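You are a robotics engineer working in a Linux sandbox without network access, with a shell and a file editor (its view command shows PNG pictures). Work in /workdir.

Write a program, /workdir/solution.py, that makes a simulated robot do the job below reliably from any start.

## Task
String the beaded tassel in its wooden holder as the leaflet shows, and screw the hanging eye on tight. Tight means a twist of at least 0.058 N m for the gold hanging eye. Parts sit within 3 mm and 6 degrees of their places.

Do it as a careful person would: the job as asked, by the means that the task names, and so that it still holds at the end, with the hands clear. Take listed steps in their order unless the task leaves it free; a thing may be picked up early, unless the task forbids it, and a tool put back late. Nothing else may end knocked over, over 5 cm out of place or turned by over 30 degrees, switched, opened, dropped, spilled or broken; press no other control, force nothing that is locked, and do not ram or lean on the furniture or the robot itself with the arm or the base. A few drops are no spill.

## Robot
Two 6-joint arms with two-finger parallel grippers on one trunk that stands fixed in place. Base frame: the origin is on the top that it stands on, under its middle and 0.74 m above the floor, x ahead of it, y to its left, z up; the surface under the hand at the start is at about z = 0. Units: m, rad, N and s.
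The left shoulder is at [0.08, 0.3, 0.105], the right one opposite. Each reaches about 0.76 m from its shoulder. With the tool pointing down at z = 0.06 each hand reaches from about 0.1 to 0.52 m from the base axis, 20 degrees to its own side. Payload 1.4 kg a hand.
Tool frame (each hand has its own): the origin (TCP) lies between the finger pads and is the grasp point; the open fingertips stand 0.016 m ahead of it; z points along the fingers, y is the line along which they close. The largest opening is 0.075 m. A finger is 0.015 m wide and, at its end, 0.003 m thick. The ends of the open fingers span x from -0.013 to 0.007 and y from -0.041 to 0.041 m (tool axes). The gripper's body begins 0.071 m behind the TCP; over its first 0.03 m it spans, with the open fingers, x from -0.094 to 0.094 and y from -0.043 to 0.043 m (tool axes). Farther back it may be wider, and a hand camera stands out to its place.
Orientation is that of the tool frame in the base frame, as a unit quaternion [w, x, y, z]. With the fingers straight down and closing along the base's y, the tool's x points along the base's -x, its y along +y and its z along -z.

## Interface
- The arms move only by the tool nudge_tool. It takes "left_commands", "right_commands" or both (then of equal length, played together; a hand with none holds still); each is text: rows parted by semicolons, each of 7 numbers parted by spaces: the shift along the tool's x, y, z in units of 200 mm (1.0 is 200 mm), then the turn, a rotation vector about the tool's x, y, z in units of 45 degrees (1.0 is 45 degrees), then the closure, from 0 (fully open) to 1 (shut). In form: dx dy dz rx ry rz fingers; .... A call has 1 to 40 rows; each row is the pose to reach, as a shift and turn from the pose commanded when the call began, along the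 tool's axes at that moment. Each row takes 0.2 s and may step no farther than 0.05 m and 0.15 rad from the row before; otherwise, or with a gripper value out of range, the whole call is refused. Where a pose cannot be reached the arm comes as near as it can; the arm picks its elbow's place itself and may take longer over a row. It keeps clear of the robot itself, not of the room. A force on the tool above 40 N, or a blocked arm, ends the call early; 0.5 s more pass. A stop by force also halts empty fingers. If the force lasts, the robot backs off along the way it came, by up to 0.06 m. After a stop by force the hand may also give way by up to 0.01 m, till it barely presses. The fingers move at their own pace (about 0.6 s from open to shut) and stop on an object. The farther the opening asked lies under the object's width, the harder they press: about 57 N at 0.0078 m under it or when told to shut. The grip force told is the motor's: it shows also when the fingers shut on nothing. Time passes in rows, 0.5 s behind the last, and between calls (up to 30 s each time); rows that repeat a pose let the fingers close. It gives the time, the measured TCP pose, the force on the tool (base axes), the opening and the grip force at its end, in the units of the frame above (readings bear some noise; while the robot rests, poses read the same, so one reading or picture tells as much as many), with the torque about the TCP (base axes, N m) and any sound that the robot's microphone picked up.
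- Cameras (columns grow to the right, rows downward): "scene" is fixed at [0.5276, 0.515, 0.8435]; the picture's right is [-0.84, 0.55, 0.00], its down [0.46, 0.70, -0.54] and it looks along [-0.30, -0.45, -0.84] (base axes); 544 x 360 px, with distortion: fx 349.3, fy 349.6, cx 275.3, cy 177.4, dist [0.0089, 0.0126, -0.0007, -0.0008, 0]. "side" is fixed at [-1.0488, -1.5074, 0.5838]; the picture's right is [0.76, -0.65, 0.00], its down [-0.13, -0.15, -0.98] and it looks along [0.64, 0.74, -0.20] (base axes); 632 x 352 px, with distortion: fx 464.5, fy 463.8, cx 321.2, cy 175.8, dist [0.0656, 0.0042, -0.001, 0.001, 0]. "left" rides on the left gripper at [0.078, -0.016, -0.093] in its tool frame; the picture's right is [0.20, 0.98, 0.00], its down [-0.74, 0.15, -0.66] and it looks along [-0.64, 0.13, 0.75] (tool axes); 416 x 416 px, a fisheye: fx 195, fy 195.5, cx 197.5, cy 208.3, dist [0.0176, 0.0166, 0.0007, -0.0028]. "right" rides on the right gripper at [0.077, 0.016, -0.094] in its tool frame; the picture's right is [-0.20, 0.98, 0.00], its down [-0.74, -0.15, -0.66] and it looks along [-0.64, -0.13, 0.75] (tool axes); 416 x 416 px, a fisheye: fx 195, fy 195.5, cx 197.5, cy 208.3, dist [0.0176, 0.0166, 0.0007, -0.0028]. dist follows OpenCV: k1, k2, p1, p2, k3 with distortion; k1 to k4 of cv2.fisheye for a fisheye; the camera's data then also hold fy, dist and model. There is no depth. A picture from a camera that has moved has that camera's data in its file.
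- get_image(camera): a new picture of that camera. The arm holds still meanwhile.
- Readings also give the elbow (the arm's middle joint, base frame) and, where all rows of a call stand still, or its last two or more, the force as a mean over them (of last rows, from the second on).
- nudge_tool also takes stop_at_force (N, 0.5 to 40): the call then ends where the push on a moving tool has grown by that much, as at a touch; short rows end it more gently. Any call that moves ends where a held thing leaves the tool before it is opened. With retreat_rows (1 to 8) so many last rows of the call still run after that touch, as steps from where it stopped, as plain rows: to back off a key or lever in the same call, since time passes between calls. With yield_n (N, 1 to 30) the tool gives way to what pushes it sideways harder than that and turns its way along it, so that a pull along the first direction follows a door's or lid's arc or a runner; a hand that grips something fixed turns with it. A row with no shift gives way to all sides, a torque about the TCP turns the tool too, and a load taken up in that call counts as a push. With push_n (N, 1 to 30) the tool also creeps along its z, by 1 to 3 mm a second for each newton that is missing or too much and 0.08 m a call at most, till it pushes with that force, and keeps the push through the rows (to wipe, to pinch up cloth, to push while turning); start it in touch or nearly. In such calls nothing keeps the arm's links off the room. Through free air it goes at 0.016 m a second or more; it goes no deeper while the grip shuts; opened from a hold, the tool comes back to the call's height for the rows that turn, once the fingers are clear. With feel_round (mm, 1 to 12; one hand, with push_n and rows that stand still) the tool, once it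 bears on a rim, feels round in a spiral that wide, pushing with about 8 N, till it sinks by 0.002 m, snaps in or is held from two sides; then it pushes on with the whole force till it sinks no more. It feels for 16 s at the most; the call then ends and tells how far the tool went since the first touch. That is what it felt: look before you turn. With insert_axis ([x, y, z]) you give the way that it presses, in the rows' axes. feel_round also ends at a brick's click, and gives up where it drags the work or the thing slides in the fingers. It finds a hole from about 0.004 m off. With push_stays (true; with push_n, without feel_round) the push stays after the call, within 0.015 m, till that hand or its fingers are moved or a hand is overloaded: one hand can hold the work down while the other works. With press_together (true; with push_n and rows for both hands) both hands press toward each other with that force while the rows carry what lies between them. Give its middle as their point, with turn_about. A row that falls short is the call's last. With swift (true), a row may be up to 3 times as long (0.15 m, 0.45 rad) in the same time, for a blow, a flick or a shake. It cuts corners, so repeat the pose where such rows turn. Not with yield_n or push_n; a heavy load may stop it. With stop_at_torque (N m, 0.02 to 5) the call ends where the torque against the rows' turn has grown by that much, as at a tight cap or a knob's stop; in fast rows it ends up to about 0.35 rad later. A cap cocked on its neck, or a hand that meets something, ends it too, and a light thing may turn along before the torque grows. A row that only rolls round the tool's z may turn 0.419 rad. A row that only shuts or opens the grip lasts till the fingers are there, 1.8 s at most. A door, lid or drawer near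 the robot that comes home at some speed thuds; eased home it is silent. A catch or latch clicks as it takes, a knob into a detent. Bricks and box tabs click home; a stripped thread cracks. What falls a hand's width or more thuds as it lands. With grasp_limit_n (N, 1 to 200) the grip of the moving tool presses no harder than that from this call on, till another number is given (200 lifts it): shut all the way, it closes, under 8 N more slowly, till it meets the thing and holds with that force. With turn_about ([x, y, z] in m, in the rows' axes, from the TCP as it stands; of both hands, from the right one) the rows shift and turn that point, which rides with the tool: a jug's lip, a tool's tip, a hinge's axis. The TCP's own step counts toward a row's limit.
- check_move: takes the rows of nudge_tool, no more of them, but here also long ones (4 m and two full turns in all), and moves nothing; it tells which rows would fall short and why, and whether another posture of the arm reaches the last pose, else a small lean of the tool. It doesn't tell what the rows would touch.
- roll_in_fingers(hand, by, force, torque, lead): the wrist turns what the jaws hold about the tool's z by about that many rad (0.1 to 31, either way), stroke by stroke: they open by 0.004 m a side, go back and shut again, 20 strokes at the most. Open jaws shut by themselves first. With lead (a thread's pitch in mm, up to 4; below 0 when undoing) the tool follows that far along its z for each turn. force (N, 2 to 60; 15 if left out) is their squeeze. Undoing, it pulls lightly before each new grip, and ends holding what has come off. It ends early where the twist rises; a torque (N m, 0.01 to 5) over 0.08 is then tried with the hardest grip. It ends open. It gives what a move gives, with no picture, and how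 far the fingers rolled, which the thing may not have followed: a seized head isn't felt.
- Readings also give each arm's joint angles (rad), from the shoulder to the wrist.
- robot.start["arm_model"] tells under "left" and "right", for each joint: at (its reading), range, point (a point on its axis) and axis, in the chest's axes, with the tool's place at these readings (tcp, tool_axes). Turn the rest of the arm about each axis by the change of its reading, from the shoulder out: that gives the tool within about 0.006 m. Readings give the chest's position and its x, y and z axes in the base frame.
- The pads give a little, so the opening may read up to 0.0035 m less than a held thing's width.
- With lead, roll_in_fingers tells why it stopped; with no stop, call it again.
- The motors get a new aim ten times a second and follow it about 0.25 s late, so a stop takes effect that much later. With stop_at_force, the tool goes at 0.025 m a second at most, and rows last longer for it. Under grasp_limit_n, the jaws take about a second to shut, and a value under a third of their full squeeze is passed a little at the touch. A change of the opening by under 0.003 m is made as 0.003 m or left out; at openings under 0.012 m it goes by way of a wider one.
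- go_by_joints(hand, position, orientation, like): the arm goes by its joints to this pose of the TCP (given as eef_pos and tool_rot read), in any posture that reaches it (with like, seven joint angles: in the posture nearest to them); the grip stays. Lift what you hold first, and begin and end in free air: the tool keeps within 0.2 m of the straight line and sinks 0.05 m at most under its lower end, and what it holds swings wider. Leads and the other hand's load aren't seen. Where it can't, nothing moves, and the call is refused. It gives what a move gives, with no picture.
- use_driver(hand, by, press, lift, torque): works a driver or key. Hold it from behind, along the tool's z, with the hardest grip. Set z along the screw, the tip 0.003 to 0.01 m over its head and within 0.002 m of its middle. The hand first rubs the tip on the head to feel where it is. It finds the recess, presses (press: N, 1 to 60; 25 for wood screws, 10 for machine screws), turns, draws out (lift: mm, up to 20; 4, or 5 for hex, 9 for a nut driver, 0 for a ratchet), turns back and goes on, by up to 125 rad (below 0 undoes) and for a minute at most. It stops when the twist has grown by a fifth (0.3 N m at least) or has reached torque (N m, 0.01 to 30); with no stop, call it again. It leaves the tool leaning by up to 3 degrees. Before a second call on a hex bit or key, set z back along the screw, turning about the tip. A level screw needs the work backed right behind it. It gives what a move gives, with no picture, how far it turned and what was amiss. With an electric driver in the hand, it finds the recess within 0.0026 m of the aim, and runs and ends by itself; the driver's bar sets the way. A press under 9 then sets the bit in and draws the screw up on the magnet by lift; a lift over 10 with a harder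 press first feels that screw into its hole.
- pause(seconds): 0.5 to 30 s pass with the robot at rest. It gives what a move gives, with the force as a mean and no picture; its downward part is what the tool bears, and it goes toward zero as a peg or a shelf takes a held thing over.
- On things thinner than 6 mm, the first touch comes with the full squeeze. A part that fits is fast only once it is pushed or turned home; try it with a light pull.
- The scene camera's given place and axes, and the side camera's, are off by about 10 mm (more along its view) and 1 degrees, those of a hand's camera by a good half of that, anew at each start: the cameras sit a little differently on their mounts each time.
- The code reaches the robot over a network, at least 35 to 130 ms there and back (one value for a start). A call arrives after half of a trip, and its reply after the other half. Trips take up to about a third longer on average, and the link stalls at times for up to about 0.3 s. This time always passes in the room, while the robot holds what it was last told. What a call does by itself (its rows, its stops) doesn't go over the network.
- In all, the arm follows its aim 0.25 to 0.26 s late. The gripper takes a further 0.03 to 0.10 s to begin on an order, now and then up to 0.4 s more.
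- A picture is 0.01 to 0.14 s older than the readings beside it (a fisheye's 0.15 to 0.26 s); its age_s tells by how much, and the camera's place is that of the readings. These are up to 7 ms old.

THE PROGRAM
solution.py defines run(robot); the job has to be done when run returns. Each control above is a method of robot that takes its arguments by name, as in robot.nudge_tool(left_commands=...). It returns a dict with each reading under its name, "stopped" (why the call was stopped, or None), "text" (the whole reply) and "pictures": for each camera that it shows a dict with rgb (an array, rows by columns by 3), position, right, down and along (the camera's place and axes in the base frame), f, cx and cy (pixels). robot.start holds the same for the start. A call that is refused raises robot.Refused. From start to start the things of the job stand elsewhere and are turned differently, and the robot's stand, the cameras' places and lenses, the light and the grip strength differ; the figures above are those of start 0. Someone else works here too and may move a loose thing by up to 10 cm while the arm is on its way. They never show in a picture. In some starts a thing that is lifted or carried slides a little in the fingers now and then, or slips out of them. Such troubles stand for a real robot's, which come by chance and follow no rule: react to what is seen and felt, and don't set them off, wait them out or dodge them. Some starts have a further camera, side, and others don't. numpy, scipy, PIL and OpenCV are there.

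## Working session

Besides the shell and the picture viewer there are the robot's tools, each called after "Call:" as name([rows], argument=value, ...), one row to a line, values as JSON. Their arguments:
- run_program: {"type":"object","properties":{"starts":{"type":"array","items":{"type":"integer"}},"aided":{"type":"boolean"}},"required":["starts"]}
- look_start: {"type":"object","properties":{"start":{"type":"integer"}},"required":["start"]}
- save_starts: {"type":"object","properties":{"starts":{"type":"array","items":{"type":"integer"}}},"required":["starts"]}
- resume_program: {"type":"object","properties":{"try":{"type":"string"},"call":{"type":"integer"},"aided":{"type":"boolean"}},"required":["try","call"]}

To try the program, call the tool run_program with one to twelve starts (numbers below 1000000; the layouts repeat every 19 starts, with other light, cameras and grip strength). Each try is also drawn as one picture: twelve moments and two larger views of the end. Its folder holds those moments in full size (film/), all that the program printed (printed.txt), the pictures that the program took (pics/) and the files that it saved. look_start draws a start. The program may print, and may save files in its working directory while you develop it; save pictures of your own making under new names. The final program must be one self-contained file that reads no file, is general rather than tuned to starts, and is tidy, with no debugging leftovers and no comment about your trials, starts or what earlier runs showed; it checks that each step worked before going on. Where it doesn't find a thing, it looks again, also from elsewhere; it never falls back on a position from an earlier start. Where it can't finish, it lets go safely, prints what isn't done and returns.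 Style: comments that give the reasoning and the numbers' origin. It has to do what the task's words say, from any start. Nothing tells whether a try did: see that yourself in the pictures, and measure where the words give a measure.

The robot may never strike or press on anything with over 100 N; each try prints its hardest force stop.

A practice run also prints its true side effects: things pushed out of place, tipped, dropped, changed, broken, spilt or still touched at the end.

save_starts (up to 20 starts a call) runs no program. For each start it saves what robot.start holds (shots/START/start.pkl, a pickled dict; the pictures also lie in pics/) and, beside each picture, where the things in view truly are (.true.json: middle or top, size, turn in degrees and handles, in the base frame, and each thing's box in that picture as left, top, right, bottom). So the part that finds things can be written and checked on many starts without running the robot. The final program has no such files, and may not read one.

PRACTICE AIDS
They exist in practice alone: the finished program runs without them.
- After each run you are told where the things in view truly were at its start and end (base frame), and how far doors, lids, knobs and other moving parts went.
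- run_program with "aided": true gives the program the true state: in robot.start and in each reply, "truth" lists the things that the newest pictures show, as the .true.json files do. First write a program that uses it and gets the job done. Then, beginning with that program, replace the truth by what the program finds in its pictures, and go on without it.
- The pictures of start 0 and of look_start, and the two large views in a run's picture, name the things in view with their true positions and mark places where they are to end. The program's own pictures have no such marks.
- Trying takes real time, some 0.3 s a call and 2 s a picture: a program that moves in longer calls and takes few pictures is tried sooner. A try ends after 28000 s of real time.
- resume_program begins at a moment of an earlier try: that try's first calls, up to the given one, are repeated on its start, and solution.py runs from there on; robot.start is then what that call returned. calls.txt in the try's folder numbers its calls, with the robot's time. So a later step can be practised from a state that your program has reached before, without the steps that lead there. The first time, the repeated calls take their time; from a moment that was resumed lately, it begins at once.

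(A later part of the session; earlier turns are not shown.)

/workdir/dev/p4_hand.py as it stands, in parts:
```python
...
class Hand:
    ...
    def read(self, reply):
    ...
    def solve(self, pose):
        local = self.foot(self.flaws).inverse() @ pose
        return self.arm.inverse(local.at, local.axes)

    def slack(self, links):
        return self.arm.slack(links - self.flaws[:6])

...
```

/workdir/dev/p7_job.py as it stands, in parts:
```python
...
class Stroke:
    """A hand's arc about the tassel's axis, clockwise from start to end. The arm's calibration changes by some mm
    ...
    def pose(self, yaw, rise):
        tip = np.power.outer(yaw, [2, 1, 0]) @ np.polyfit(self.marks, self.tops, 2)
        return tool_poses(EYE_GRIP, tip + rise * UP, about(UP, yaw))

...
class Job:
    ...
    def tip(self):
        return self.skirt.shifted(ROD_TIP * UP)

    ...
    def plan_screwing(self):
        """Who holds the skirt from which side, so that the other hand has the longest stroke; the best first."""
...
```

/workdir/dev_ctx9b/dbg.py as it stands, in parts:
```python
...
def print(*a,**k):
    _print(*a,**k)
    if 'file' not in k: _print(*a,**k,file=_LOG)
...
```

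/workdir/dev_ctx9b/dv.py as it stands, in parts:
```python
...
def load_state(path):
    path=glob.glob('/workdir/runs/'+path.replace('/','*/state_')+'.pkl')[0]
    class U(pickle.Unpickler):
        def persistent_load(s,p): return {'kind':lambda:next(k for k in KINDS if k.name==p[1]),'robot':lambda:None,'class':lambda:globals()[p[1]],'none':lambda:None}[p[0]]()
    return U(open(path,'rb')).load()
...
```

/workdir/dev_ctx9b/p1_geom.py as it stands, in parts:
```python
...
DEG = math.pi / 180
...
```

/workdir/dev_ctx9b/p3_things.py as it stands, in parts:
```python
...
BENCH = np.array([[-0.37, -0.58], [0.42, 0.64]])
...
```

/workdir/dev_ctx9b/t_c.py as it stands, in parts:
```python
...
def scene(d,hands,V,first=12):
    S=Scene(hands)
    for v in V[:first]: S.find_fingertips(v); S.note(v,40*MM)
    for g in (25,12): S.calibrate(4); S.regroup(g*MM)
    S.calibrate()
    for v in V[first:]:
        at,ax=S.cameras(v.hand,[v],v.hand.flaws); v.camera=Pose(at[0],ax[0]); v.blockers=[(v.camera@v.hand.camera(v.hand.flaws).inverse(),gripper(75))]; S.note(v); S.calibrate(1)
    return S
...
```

Call:
run_program(starts=[122,120,113,116], aided=true)

```text
start 122: the program ran to its end; ended at 1254 s after 977 calls; force stops 0; side effects: none; picture: runs/060_start122/film.png
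truly, at the start (base frame, m): red tassel skirt middle [0.299, 0.393, 0.099], turned 120.0 degrees; gold bell cap middle [0.238, 0.279, 0.008], turned -16.0 degrees; red cord mould middle [0.303, 0.29, 0.012], turned -121.0 degrees; gold spacer ring middle [0.237, 0.036, 0.005], turned 97.0 degrees; green bead middle [0.393, 0.342, 0.011], turned 144.0 degrees; gold spacer ring middle [0.282, 0.454, 0.005], turned 69.0 degrees; white bead middle [0.107, 0.18, 0.009], turned -49.0 degrees; black bead middle [0.393, 0.063, 0.008], turned -9.0 degrees; gold hanging eye middle [0.321, 0.012, 0.009], turned -57.0 degrees; beaded tassel leaflet middle [0.579, 0.09, 0.133], turned -95.0 degrees
truly, at the end (base frame, m): red tassel skirt middle [0.318, 0.15, 0.107], turned 62.0 degrees; gold bell cap middle [0.318, 0.15, 0.094], turned -71.0 degrees; red cord mould middle [0.318, 0.151, 0.114], turned -147.0 degrees; gold spacer ring middle [0.318, 0.151, 0.16], turned 120.0 degrees; green bead middle [0.318, 0.151, 0.145], turned 98.0 degrees; gold spacer ring middle [0.318, 0.151, 0.13], turned -12.0 degrees; white bead middle [0.318, 0.15, 0.174], turned -23.0 degrees; black bead middle [0.318, 0.15, 0.19], turned 165.0 degrees; gold hanging eye middle [0.318, 0.15, 0.214], turned -126.0 degrees; beaded tassel leaflet middle [0.579, 0.09, 0.133], turned -95.0 degrees
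Setback: the eye missed the rod's end
Setback: the eye missed the rod's end
The tassel is strung and its eye is tight.

start 120: the program ran to its end; ended at 901 s after 687 calls; force stops 0; side effects: none; picture: runs/060_start120/film.png
truly, at the start (base frame, m): red tassel skirt middle [0.368, -0.008, 0.099], turned 8.0 degrees; gold bell cap middle [0.088, 0.069, 0.008], turned -179.0 degrees; red cord mould middle [0.326, -0.122, 0.012], turned 7.0 degrees; gold spacer ring middle [0.247, 0.178, 0.005], turned -180.0 degrees; green bead middle [0.401, 0.125, 0.011], turned 27.0 degrees; gold spacer ring middle [0.432, 0.438, 0.005], turned 158.0 degrees; white bead middle [0.484, -0.02, 0.009], turned 43.0 degrees; black bead middle [0.263, 0.073, 0.008], turned -79.0 degrees; gold hanging eye middle [0.178, -0.162, 0.009], turned 66.0 degrees; beaded tassel leaflet middle [0.582, 0.284, 0.133], turned -88.0 degrees
truly, at the end (base frame, m): red tassel skirt middle [0.317, 0.151, 0.107], turned 47.0 degrees; gold bell cap middle [0.316, 0.152, 0.094], turned -138.0 degrees; red cord mould middle [0.317, 0.151, 0.114], turned 44.0 degrees; gold spacer ring middle [0.317, 0.151, 0.13], turned -170.0 degrees; green bead middle [0.317, 0.15, 0.145], turned 2.0 degrees; gold spacer ring middle [0.317, 0.15, 0.16], turned 122.0 degrees; white bead middle [0.317, 0.15, 0.174], turned -60.0 degrees; black bead middle [0.317, 0.15, 0.19], turned -164.0 degrees; gold hanging eye middle [0.317, 0.151, 0.214], turned 115.0 degrees; beaded tassel leaflet middle [0.582, 0.284, 0.133], turned -88.0 degrees
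The tassel is strung and its eye is tight.

start 113: the program ran to its end; ended at 1032 s after 835 calls; force stops 0; side effects: none; picture: runs/060_start113/film.png
truly, at the start (base frame, m): red tassel skirt middle [0.196, 0.058, 0.099], turned 40.0 degrees; gold bell cap middle [0.403, 0.172, 0.008], turned -121.0 degrees; red cord mould middle [0.204, 0.126, 0.012], turned -99.0 degrees; gold spacer ring middle [0.341, -0.108, 0.005], turned -110.0 degrees; green bead middle [0.146, 0.227, 0.011], turned -124.0 degrees; gold spacer ring middle [0.376, 0.275, 0.005], turned -113.0 degrees; white bead middle [0.367, -0.236, 0.009], turned -154.0 degrees; black bead middle [0.422, 0.042, 0.008], turned -1.0 degrees; gold hanging eye middle [0.194, -0.078, 0.009], turned 67.0 degrees; beaded tassel leaflet middle [0.574, -0.065, 0.133], turned -84.0 degrees
truly, at the end (base frame, m): red tassel skirt middle [0.317, 0.05, 0.107], turned 54.0 degrees; gold bell cap middle [0.318, 0.049, 0.094], turned -158.0 degrees; red cord mould middle [0.318, 0.05, 0.114], turned -95.0 degrees; gold spacer ring middle [0.317, 0.049, 0.16], turned -110.0 degrees; green bead middle [0.317, 0.049, 0.145], turned -172.0 degrees; gold spacer ring middle [0.317, 0.049, 0.13], turned -161.0 degrees; white bead middle [0.317, 0.05, 0.174], turned -124.0 degrees; black bead middle [0.317, 0.05, 0.19], turned -116.0 degrees; gold hanging eye middle [0.318, 0.05, 0.214], turned -30.0 degrees; beaded tassel leaflet middle [0.574, -0.065, 0.133], turned -84.0 degrees
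   [438] STOP stopped in row 8 (right hand): the held thing left the tool; the commanded pose is now the measured one
   [438] heard: thud
Setback: the black bead slipped out of the right hand
The tassel is strung and its eye is tight.

start 116: the program ran to its end; ended at 963 s after 772 calls; force stops 0; side effects: none; picture: runs/060_start116/film.png
truly, at the start (base frame, m): red tassel skirt middle [0.184, -0.166, 0.099], turned -102.0 degrees; gold bell cap middle [0.36, 0.017, 0.008], turned -75.0 degrees; red cord mould middle [0.355, -0.077, 0.012], turned -47.0 degrees; gold spacer ring middle [0.167, -0.007, 0.005], turned -70.0 degrees; green bead middle [0.196, 0.201, 0.011], turned 154.0 degrees; gold spacer ring middle [0.335, 0.122, 0.005], turned 23.0 degrees; white bead middle [0.342, -0.143, 0.009], turned 173.0 degrees; black bead middle [0.419, 0.229, 0.008], turned 168.0 degrees; gold hanging eye middle [0.165, -0.075, 0.009], turned 6.0 degrees; beaded tassel leaflet middle [0.528, -0.027, 0.133], turned -93.0 degrees
truly, at the end (base frame, m): red tassel skirt middle [0.267, 0.0, 0.107], turned -88.0 degrees; gold bell cap middle [0.267, 0.0, 0.094], turned -58.0 degrees; red cord mould middle [0.267, 0.0, 0.114], turned -26.0 degrees; gold spacer ring middle [0.267, 0.0, 0.16], turned -79.0 degrees; green bead middle [0.267, 0.0, 0.145], turned 129.0 degrees; gold spacer ring middle [0.267, 0.0, 0.13], turned 12.0 degrees; white bead middle [0.267, 0.0, 0.174], turned -153.0 degrees; black bead middle [0.267, 0.0, 0.19], turned 110.0 degrees; gold hanging eye middle [0.267, 0.0, 0.214], turned -40.0 degrees; beaded tassel leaflet middle [0.528, -0.027, 0.133], turned -93.0 degrees
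The tassel is strung and its eye is tight.
```

```bash
cd /workdir/dev; cat > t_x.py <<'EOF'
from dv import *
import re
for f in sorted(glob.glob('/workdir/runs/060_*/log.txt'))+sorted(glob.glob('/workdir/runs/050_start2*/log.txt')):
    t=open(f).read(); n=re.findall(r'CHECKPOINT (\d+)[^\n]*\n  plan',t)[0]; run=f.split('/')[-2]
    job=load_state(run+'/'+n); job.scene.bench=job.scene.holder.pose.at[:2]+BENCH
    holder,heading,start,end=job.plan_screwing()[0]; h=holder.other; st=Stroke(h,start,end,job.tip.at,None); yaws=np.arange(start,end-0.01,-10*DEG)
    print(run,job.tip.at.round(2),h.name,round(start/DEG),round(end/DEG)); print('  at tip',h.slack(h.solve(st.pose(yaws,0)))); print('  +45   ',h.slack(h.solve(st.pose(yaws,0.045))))
EOF
PYTHONPATH=.:$PYTHONPATH python3 t_x.py; grep -n "white bead \(left\|right\)\|not seen\|crowded\|pull" ../runs/060_start122/log.txt | cut -c1-130
```

```text
060_start113 [0.31 0.05 0.21] right 100 -10
  at tip [0.62 0.78 0.98 1.05 1.02 1.02 1.06 0.97 0.78 0.61 0.49 0.27]
  +45    [0.62 0.78 0.98 1.2  1.21 1.21 1.19 0.97 0.78 0.61 0.49 0.05]
060_start116 [0.25 0.   0.21] right 110 0
  at tip [0.46 0.58 0.76 0.88 0.84 0.82 0.83 0.86 0.88 0.69 0.54 0.45]
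  +45    [0.46 0.58 0.75 0.96 1.03 1.01 1.02 1.06 0.89 0.69 0.54 0.35]
060_start120 [0.32 0.16 0.21] right 110 0
  at tip [0.59 0.75 0.93 1.05 1.1  1.11 1.09 1.04 0.9  0.73 0.56 0.13]
  +45    [ 0.31  0.59  0.75  0.85  0.91  0.93  0.91  0.85  0.74  0.57  0.27 -1.  ]
060_start122 [0.31 0.15 0.21] right 110 0
  at tip [0.57 0.72 0.9  1.1  1.14 1.16 1.14 1.08 0.92 0.74 0.59 0.22]
  +45    [ 0.41  0.66  0.81  0.91  0.96  0.97  0.95  0.89  0.78  0.62  0.34 -1.  ]
050_start24 [0.31 0.05 0.21] right 100 -10
  at tip [0.6  0.77 0.96 1.04 1.01 1.01 1.03 0.99 0.79 0.62 0.5  0.31]
  +45    [0.6  0.77 0.96 1.17 1.19 1.19 1.2  0.99 0.79 0.62 0.5  0.1 ]
050_start25 [0.32 0.15 0.21] right 110 0
  at tip [0.59 0.75 0.93 1.05 1.1  1.11 1.09 1.04 0.91 0.73 0.56 0.13]
  +45    [ 0.31  0.59  0.75  0.85  0.91  0.93  0.9   0.84  0.74  0.57  0.27 -1.  ]
123:white bead right cost 1.09 heading 130 lean 40 [ 94.02 179.93   9.  ]   
124:  not seen 0.8602717885872562
125:white bead left cost 0.47 heading 0 lean 20 [224.84  35.39   9.  ]   
126:  not seen 0.41893166554456407
127:white bead right cost 1.28 heading 150 lean 40 [ 93.3  179.03   9.  ]   
128:  crowded
129:white bead right cost 1.34 heading 140 lean 45 [ 93.33 178.48   9.  ]   
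130:  not seen 0.9239851540033948
131:white bead right cost 1.53 heading 160 lean 45 [ 92.34 178.65   9.  ]   
132:  crowded
133:white bead left cost 2.87 heading -80 lean -25 [ 92.7  177.85   9.  ]   
186:  not seen 2.6837912921619758
204:  pull [ 0.6   0.41 16.1 ] way [-0.45  0.98 -2.31] then [ -1.24  -0.87 -16.54]
221:  pull [ 0.59 -0.21 16.71] way [-1.55 -2.2  -4.64] then [  0.53  -0.7  -17.03]
238:  pull [ 0.4  -1.    2.27] way [-1.35 -2.01 -0.3 ] then [-0.84 -1.42  0.73]
```

```bash
cd /workdir/dev; wc -l p*.py; cat p6_plan.py
```

```text
   153 p1_geom.py
   255 p2_view.py
    78 p3_things.py
   279 p4_hand.py
   267 p5_scene.py
   125 p6_plan.py
   775 p7_job.py
  1932 total
# ---------------------------------------------------------------- getting about

# The scene camera's mast stands between the arms.
MAST = [(0, 0, 20, 52), (0, 0, 70, 45)] + [(-0.15 * z, 0, z, 25) for z in range(110, 600, 35)]
# The gripper as balls, for the other arm to keep away from.
GRIPPER_BALLS = ([(0, y, 6, 13) for y in (-36, -18, 0, 18, 36)]
                 + [(x, y, z, radius) for y in (-36, -12, 12, 36)
                    for x, z, radius in ((-12, -16, 20), (-10, -44, 20), (-42, -46, 20))]
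                 + [(x, y, -76, 19) for x in (-81, -56, -31, -6) for y in (-30, 0, 30)]
                 + [(-44, 0, z, 34) for z in (-105, -130, -155)])
ROOM = 20 * MM  # kept free round the arms on their way: they cut corners, and the map is good to some mm only
JOINT_COST = np.array([1, 1, 1, 0.6, 0.4, 0.2])


def placed(balls, pose):
    balls = np.array(balls, float) * MM
    return np.column_stack([pose(balls[:, :3]), balls[:, 3]])


class Planner:
    def __init__(self, scene):
        self.scene = scene
        self.built = np.zeros((0, 4))  # the tassel as far as it stands
        self.random = np.random.default_rng(0)

    def add(self, balls, pose):
        self.built = np.vstack([self.built, placed(balls, pose)])

    def obstacles(self, hand, without, other):
        balls = [placed(thing.kind.balls, thing.pose) for thing in self.scene.things
                 if not thing.gone and thing.worth > 0.6 and thing not in without]
        balls += [placed(MAST, Pose(np.zeros(3)))] + ([] if self in without else [self.built])
        balls.append(placed([(0, 0, z, 55) for z in (-75, -25)], Pose(hand.other.arm.base)))
        if other is not None:
            balls += [np.column_stack(hand.other.balls(other)), placed(GRIPPER_BALLS, hand.other.place(other))]
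        return np.vstack(balls)

    def clearance(self, hand, links, gap, without=(), other=None, floor=True):
        """The room round the hand and its arm in each posture; below zero where a joint cannot go there.
        The other arm counts if its posture is given."""
        room = np.full(len(links), -1.0)
        slack = hand.slack(links) - 0.045  # friction makes the command lead by up to 0.04 rad
        fine = slack > -0.2
        if not fine.any():
            return room
        tool, (centres, radii) = hand.place(links[fine]), hand.balls(links[fine])
        balls, pieces = self.obstacles(hand, without, other), gripper(round(gap / MM))
        local = (balls[:, :3] - tool.at[:, None]) @ tool.axes
        corners = tool.at[:, None] + np.vstack([piece.points for piece in pieces]) @ np.swapaxes(tool.axes, 1, 2)
        rooms = [piece.distance(local) - balls[:, 3] for piece in pieces]
        rooms.append((length(centres[:, :, None] - balls[:, :3]) - balls[:, 3]).min(-1) - radii)
        rooms.append(corners[:, 0 if floor else 16:, 2])  # without the floor, the fingertips may touch the table
        rooms.append((centres[..., 2] - radii)[:, :3 if not floor else None])
        walls = self.scene.bench[1]
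        rooms += [(walls - corners[..., :2]).min(-1), (walls - centres[..., :2]).min(-1) - radii]
        # The robot itself keeps its camera some 0.1 m from the axis of the arm's foot.
        foot = centres[:, :1] - hand.arm.base
        rooms.append(np.hypot(length(foot[..., :2]), np.maximum(foot[..., 2], 0)) - 75 * MM)
        fixtures = [(UPRIGHT, self.scene.leaflet)] * (self.scene.leaflet is not None)
        if self.scene.holder not in (None, *without):  # its plate is set lower, as the fingertips may come close to it
            fixtures.append((self.scene.holder.pose.shifted(-4 * MM * UP), HOLDER.shape[0]))
        for pose, piece in fixtures:
            rooms += [piece.distance(pose.local(corners)), piece.distance(pose.local(centres)) - radii]
        rooms.append(np.where(slack < 0, 0.1 * slack, np.inf)[fine, None])  # graded, so that the way out shows
        room[fine] = np.concatenate(rooms, axis=1).min(1)
        return room

    def route(self, hand, goal):
        """The corners of a short free way in joint space, or None. Random postures serve as waypoints, and only
        the legs of the shortest way so far are checked."""
        ends = np.array([hand.links, goal])
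        at_ends = np.maximum(self.clearance(hand, ends, hand.gap, other=hand.other.links), -0.03)

        def free(links):
            # Near its ends the way needs no more room than they have.
            away = length((links[:, None] - ends) * JOINT_COST)
            needed = np.minimum(ROOM, (at_ends - 1.5 * MM + 0.04 * away).min(1))
            return (self.clearance(hand, links, hand.gap, other=hand.other.links) > needed) | (away.min(1) < 0.02)

        def between(a, b):
            return np.linspace(a, b, int(length((b - a) * JOINT_COST) / 0.03) + 2)

        if not hand.accepts(goal):
            return None
        for count, spread in ((0, 0), (300, 0.25), (500, 0.45)):
            drawn = (ends[0] + np.clip(self.random.uniform(-0.3, 1.3, (count, 1)), 0, 1) * (ends[1] - ends[0])
                     + self.random.normal(0, spread, (count, 6)) * self.random.uniform(0.3, 1.3, (count, 1)))
            nodes = np.vstack([ends, drawn[free(drawn)][:120]]) if count else ends
            cost = length((nodes[:, None] - nodes) * JOINT_COST) + 0.15  # a corner costs time, too
            checked, objections = set(), 0
            for _ in range(400):
                distance, before = dijkstra(cost, indices=1, return_predecessors=True)
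                if np.isinf(distance[0]) or objections > 10:
                    break
                way = [0]
                while way[-1] != 1:
                    way.append(before[way[-1]])
                legs = list(zip(way, way[1:]))
                blocked = next((leg for leg in legs if leg not in checked
                                and not free(between(*nodes[list(leg)])).all()), None)
                checked.update(legs[:legs.index(blocked)] if blocked else legs)
                if not blocked:
                    if not hand.objection(np.vstack([between(*nodes[list(leg)]) for leg in legs])):
                        return list(nodes[way[1:]])
                    objections += 1
                    blocked = max(legs, key=lambda leg: cost[leg])
                cost[blocked] = cost[blocked[::-1]] = np.inf
        return None

    def travel(self, hand, goals, cost=(0,), tries=5):
        """Go to the cheapest of these postures that can be got to, and return its number; None if there is none."""
        for k in np.argsort(cost)[:tries]:
            corners = self.route(hand, goals[k]) if np.isfinite(cost[k]) else None
            say('   no route', hand.name, k, cost[k]) if corners is None and np.isfinite(cost[k]) else None  #D
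            if corners:
                try:
                    hand.sweep(corners)
                    return k
                except Dropped:
                    raise
                except Setback as setback:
                    print(setback)
        return None
```

```bash
cd /workdir/dev; cat p4_hand.py
```

```text
# ---------------------------------------------------------------- the hands

OPEN = 0.075
# Per joint, in rad. A joint stops short of its command by FRICTION, either way, about a middle that is DROOP.
FRICTION = np.array([8.5, 9.0, 21.0, 17.5, 17.0, 17.5]) * 1e-3
FRICTION_PER_LOAD = np.array([0, 1.5, 0, 0, 0, 0]) * 1e-3  # per N m: only the shoulder's load varies much
DROOP = np.array([0, -3.5, -3.5, 0, 0, 0]) * 1e-3
BACKLASH = np.array([0.11, 0.05, 0.0, 0.06, 0.13, 0.18]) * DEG  # by how much the camera trails the motor's reading
JERK = np.array([2, 3, 5, 3, 2.5, 3]) * 1e-3  # by how much a joint misses a small step
FEW_JOINTS = np.array([moved for moved in itertools.product((0, 1), repeat=6) if 0 < sum(moved) < 4])
LINK_MASS = np.array([1.24, 0.85, 0.46, 0.9])  # kg, estimated: upper arm, forearm, wrist link, gripper
# An arm's flaws: six joint offsets, the give of the three pitch joints per N m, the camera's shift and turn on
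# the gripper, and the shift and tilt of the arm's foot on the table. The spreads add up to the 2 to 6 degrees by
# which the tool may be off its readings; the camera's are the stated 6 mm and 0.6 degrees.
USUAL_FLAWS = np.concatenate([np.zeros(6), np.full(3, 0.14 * DEG), np.zeros(11)])
FLAW_SPREAD = np.concatenate([np.array([0.7, 1.2, 1.2, 2, 2, 2.5]) * DEG, np.full(3, 0.05 * DEG), np.full(3, 6 * MM),
                              np.full(3, 0.6 * DEG), np.full(3, 5 * MM), np.full(2, 1.2 * DEG)])


class Setback(Exception):
    """A step failed. It may work at another try."""


class Dropped(Setback):
    """The load has left the fingers."""


FAILURES = Setback, ValueError, cv2.error  # the last two where a picture or a reading leaves nothing to compute with


def fingertips(gap):
    """The last 16 mm of the fingers: wedges, straight on the camera's side. Their outline calibrates the camera."""
    half, pieces = gap / 2 / MM, []
    for side in (1, -1):
        pieces.append(block((16, -4.8, 6, side * half, side * (half + 2.7)),
                            (0, -19.1, 6.3, side * half, side * (half + 5.4)), tint="black"))
        pieces[-1].cut[4:] = True
    return pieces


@functools.lru_cache(maxsize=None)
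def gripper(gap_mm):
    """Fingers, rail and motor in the tool's axes."""
    pieces = fingertips(gap_mm * MM)
    for side in (1, -1):
        inner, ribs = side * gap_mm / 2, [side * (gap_mm / 2 + thick) for thick in (5.4, 6.5, 22, 23.5)]
        pieces.append(block((0, -19.1, 6.3, inner, ribs[0]), (-14, -31, 6.5, inner, ribs[1])))
        pieces.append(block((-14, -31, 6.5, inner, ribs[1]), (-47, -62, 7, inner, ribs[2]),
                            (-70, -94, 7.5, inner, ribs[3])))
    motor = revolve([(31, -170), (31, -90)], count=12).points - 44 * MM * X
    return pieces + [block((-63, -94, 8, -43, 43), (-90, -94, 8, -43, 43)), Piece(motor)]


class Hand:
    """An arm with its gripper and camera. `links` are the joints' true angles, `q` those that the motors read."""

    def __init__(self, robot, name):
        self.robot, self.name = robot, name
        self.arm = Kinematics(robot.start["arm_model"][name], np.array(robot.start["chest position"]))
        self.flaws = USUAL_FLAWS.copy()
        self.play = np.zeros(6)
        self.extra_lead = np.zeros((3, 6))  # what friction lately took beyond the table, by way of motion
        self.q = self.other = self.mount = self.load = None
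        self.read(robot.start)
        self.aim, self.closure = self.reading, 0.0

    def read(self, reply):
        w, *xyz = reply[self.name + "_tool_rot"]
        self.reading = Pose(np.array(reply[self.name + "_eef_pos"]), Rotation.from_quat([*xyz, w]).as_matrix())
        q = self.arm.inverse(self.reading.at, self.reading.axes)  # finer than the joint readings
        if self.q is not None:
            self.play = np.clip(self.play + q - self.q, -BACKLASH, BACKLASH)
        self.q, self.gap = q, reply[self.name + "_finger_gap"]
        self.force, self.torque = (np.array(reply[f"{self.name}_{key}"]) for key in ("force", "torque"))

    def weight(self, q):
        """Gravity's torque on each joint."""
        points = self.arm.chain(q)[0]
        out = (points * level(self.arm.side * q[..., :1])).sum(-1)
        middles = (out[..., :-1] + out[..., 1:]) / 2
        torque = np.zeros(q.shape)
        for k in range(3):
            torque[..., k + 1] = 9.81 * ((middles[..., k:] - out[..., k:k + 1]) @ LINK_MASS[k:])
        return torque

    def bend(self, q, flaws):
        return flaws[:6] + self.weight(q) * np.concatenate([[0], flaws[6:9], [0, 0]])

    def camera(self, flaws):
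        """The camera's pose in the tool's axes."""
        return Pose(self.mount.at + flaws[9:12], turn(flaws[12:15]) @ self.mount.axes)

    def foot(self, flaws):
        """The move that takes the arm from where it is said to stand to where it stands."""
        tilt = turn([*flaws[18:], 0])
        return Pose(self.arm.base + flaws[15:18] - tilt @ self.arm.base, tilt)

    def place(self, links, flaws=None):
        """The tool's true pose, or poses, at these angles."""
        return self.foot(self.flaws if flaws is None else flaws) @ Pose(*self.arm.forward(links))

    @property
    def links(self):
        return self.q - self.play + self.bend(self.q, self.flaws)

    @property
    def tool(self):
        return self.place(self.links)

    def balls(self, links):
        """The arm, the camera and its stalk, and what is held, as balls: their centres and their radii."""
        (points, axes), foot = self.arm.chain(links), self.foot(self.flaws)
        riding = [(85, 17 * self.arm.side, -102, 17), (55, 12 * self.arm.side, -105, 9), (25, 0, -112, 9)]
        riding = np.array(riding, float) * MM
        if self.load:
            held = np.array(self.load.kind.balls) * MM
            riding = np.vstack([riding, np.column_stack([self.load.pose(held[:, :3]), held[:, 3]])])
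        share = np.linspace(0, 1, 6)[1:, None]
        arm = [points[..., k:k + 1, :] * (1 - share) + points[..., k + 1:k + 2, :] * share for k in (1, 0)]
        # The motor of the wrist's side swing stands out 0.1 m, square to the link that carries it.
        link, pivot = unit(points[..., 3:4, :] - points[..., 2:3, :]), np.cross(UP, points[..., :1, :] - self.arm.base)
        wrist = points[..., 3:4, :] + np.array([[0], [40], [76]]) * MM * unit(np.cross(link, pivot)) - 5 * MM * link
        centres = [points[..., -1:, :] + riding[:, :3] @ np.swapaxes(axes, -1, -2), wrist] + arm
        return foot(np.concatenate(centres, -2)), np.concatenate([riding[:, 3], np.full(13, 42 * MM)])

    def solve(self, pose):
        local = self.foot(self.flaws).inverse() @ pose
        return self.arm.inverse(local.at, local.axes)

    def slack(self, links):
        return self.arm.slack(links - self.flaws[:6])

    def lead(self, q, way):
        """How far beyond q the command has to lie for joints that move this way (-1, 0 or 1) to end at q."""
        friction = FRICTION + FRICTION_PER_LOAD * abs(self.weight(q))
        return DROOP + way * friction + self.extra_lead[way, np.arange(6)]

    def rows(self, poses):
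        numbers, spin = [], np.zeros(3)
        for pose in poses:
            step = self.aim.inverse() @ pose
            short = turn_vector(step.axes)
            past = short - 2 * math.pi * unit(short)  # beyond half a turn the vector has to grow on, not flip round
            spin = short if length(short - spin) < length(past - spin) else past
            numbers.append((*step.at / 0.2, *spin / (45 * DEG), self.closure))
        return {self.name + "_commands": "; ".join(" ".join(f"{value:.6f}" for value in row) for row in numbers)}

    def send(self, poses, **options):
        """Command the poses, with rows put in between where a step is over a row's 0.05 m or 0.15 rad."""
        rows, last = [], self.aim
        for pose in poses:
            shift, spin = pose.at - last.at, turn_vector(pose.axes @ last.axes.T)
            count = int(max(length(shift) / 0.048, length(spin) / 0.145)) + 1
            rows += [Pose(last.at + shift * k / count, turn(spin * k / count) @ last.axes)
                     for k in range(1, count + 1)]
            last = pose
        for first in range(0, len(rows), 40):
            try:
                reply = self.robot.nudge_tool(**self.rows(rows[first:first + 40]), **options)
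            except self.robot.Refused as refusal:
                raise Setback(f"the {self.name} arm refused a move: {refusal}") from refusal
            self.aim = rows[first:first + 40][-1]
            self.read(reply)
            self.other.read(reply)
            # Friction and a load leave the tool up to 30 mm from its command; beyond that the move was cut short.
            stopped = reply["stopped"] or length(self.reading.at - self.aim.at) > 45 * MM and "it fell short"
            if stopped or any("out of reach" in key for key in reply):
                self.rest()
                self.other.rest()
            if self.load and (self.gap < 0.5 * self.load.width or "left the tool" in str(stopped)):
                kind, self.load = self.load.kind, None
                raise Dropped(f"the {kind.name} slipped out of the {self.name} hand")
            if stopped:
                raise Setback(f"the {self.name} arm stopped: {stopped}")

    def rest(self):
        """Command the pose where the hand stands. Rows count from the last command, and a stop or a row out of reach
        changes that for both hands, so this is how to know it again."""
        *xyz, w = Rotation.from_matrix(self.reading.axes).as_quat()
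        self.aim = self.reading
        with contextlib.suppress(self.robot.Refused):  # close to the other arm it declines even this
            self.read(self.robot.go_by_joints(hand=self.name, position=list(self.aim.at), orientation=[w, *xyz],
                                              like=list(np.insert(self.q, 2, 0.0))))

    def drive(self, path, free=True):
        """Go through true joint angles, a row each. Each joint is led by its friction the way that it moves.
        Where the hand moves `free` of any touch, what it misses its goal by tells more about that friction."""
        if np.isnan(path).any():
            raise Setback(f"the {self.name} arm is too short for that")
        last, q, way, poses = self.links, self.q, np.zeros(6, int), []
        for links in path:
            moves = abs(links - last) > 1e-3
            way = np.where(moves, np.sign(links - last), way).astype(int)
            last = np.where(moves, links, last)
            q = np.where(moves, last - self.bend(last - self.flaws[:6], self.flaws) + BACKLASH * way, q)
            poses.append(Pose(*self.arm.forward(q + self.lead(q, way))))
        self.send(poses + poses[-1:])
        if free and abs(q - self.q).max() < 0.02:  # beyond that something was in the way
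            self.extra_lead[way, np.arange(6)] += np.clip(q - self.q, -0.008, 0.008) * abs(way) * 0.5
            self.extra_lead = np.clip(self.extra_lead, -0.012, 0.012)

    def sweep(self, corners):
        """Go briskly through the corners, straight in joint space, easing in and out."""
        path = []
        for start, goal in zip([self.links] + corners[:-1], corners):
            points = self.arm.chain(np.linspace(start, goal, 8))[0][:, -1]
            count = int(max(length(np.diff(points, axis=0)).sum() / 0.028, length(goal - start) / 0.09)) + 2
            path += [start + (goal - start) * (1 - math.cos(math.pi * k / count)) / 2 for k in range(1, count + 1)]
        self.drive(path)

    def move(self, goal, step=0.012, free=True):
        """Go straight to a pose. Returns by how much the hand is short of it."""
        start = self.tool
        shift, spin = goal.at - start.at, turn_vector(goal.axes @ start.axes.T)
        count = int(max(length(shift), length(spin) * 0.15) / step) + 1
        share = np.arange(1, count + 1)[:, None] / count
        self.drive(self.solve(Pose(start.at + share * shift, turn(share * spin) @ start.axes)), free=free)
        return goal.at - self.tool.at

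    def shift(self, way, step=0.012, free=True):
        return self.move(self.tool.shifted(way), step, free)

    def sink(self, distance):
        """Go down a stretch at a time, so as not to press hard on what is in the way. Returns whether it got there:
        unhindered, the hand ends within 4 mm of each goal."""
        say('   sink %.0f' % (distance / MM))  #D
        start, depths = self.tool, np.linspace(0, distance, int(abs(distance) / (16 * MM)) + 2)[1:]
        return all(self.move(start.shifted(-depth * UP), 0.004, free=False)[2] > -7 * MM for depth in depths)

    def back_off(self, distance, rise):
        """Draw the open fingers back from round the tassel."""
        ahead = unit(np.cross(self.tool.axes[:, 1], UP))
        self.shift(rise * UP - distance * ahead * np.sign(ahead @ self.tool.axes[:, 2]))

    def home_in(self, point, target, within=0.4 * MM, height=0.15):
        """Bring a point of the tool to the target's place, and keep the tool near the target's axes. `height` is
        how much z counts. Each joint that moves adds its jerk, so as few as will do are moved."""
        weights = np.array([1, 1, height, 0.02, 0.02, 0.004])
        for _ in range(4):
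            miss = np.append(target.at - self.tool(point), turn_vector(target.axes @ self.tool.axes.T)) * weights
            if length(miss[:3]) < within:
                break
            rates = weights[:, None] * self.arm.jacobian(self.links, point) * FEW_JOINTS[:, None]
            steps = np.linalg.pinv(rates) @ miss
            cost = 3 * length(apply(rates, steps) - miss) + length((rates * JERK).reshape(len(rates), -1))
            self.drive([self.links + steps[cost.argmin()]])

    def objection(self, path):
        """Why the robot would not follow this path, as where it comes too near to itself; empty if it would."""
        path = np.asarray(path)[np.unique(np.linspace(0, len(path) - 1, 24).astype(int))]
        poses = [Pose(*self.arm.forward(links - self.bend(links, self.flaws))) for links in path]
        try:
            reply = self.robot.check_move(**self.rows(poses))
        except self.robot.Refused as refusal:
            return f"refused: {refusal}"
        return reply["text"] if self.name + " hand would fall short" in reply else ""

    def accepts(self, links):
        """Whether the robot would take this posture by any way."""
        return "no clear posture" not in self.objection(np.linspace(self.links, links, 12))

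    def grip(self, gap, force=None):
        """Open the fingers to the gap, or shut them with the force."""
        options = {} if force is None else {"grasp_limit_n": force}
        self.load = self.load if force else None
        self.closure = float(np.clip(1 - gap / OPEN, 0, 1))
        self.send([self.aim] * 3, **options)

    def look(self):
        """A picture, with the camera where the calibration puts it and the hands marked as hiding things."""
        view = View(self.robot.get_image(camera=self.name)["pictures"][self.name])
        if self.mount is None:
            self.mount = self.reading.inverse() @ view.camera
        view.hand, view.q, view.play = self, self.q, self.play
        view.camera = self.tool @ self.camera(self.flaws)
        view.blockers = [(hand.tool, gripper(round(hand.gap / MM))) for hand in (self, self.other)]
        return view
```

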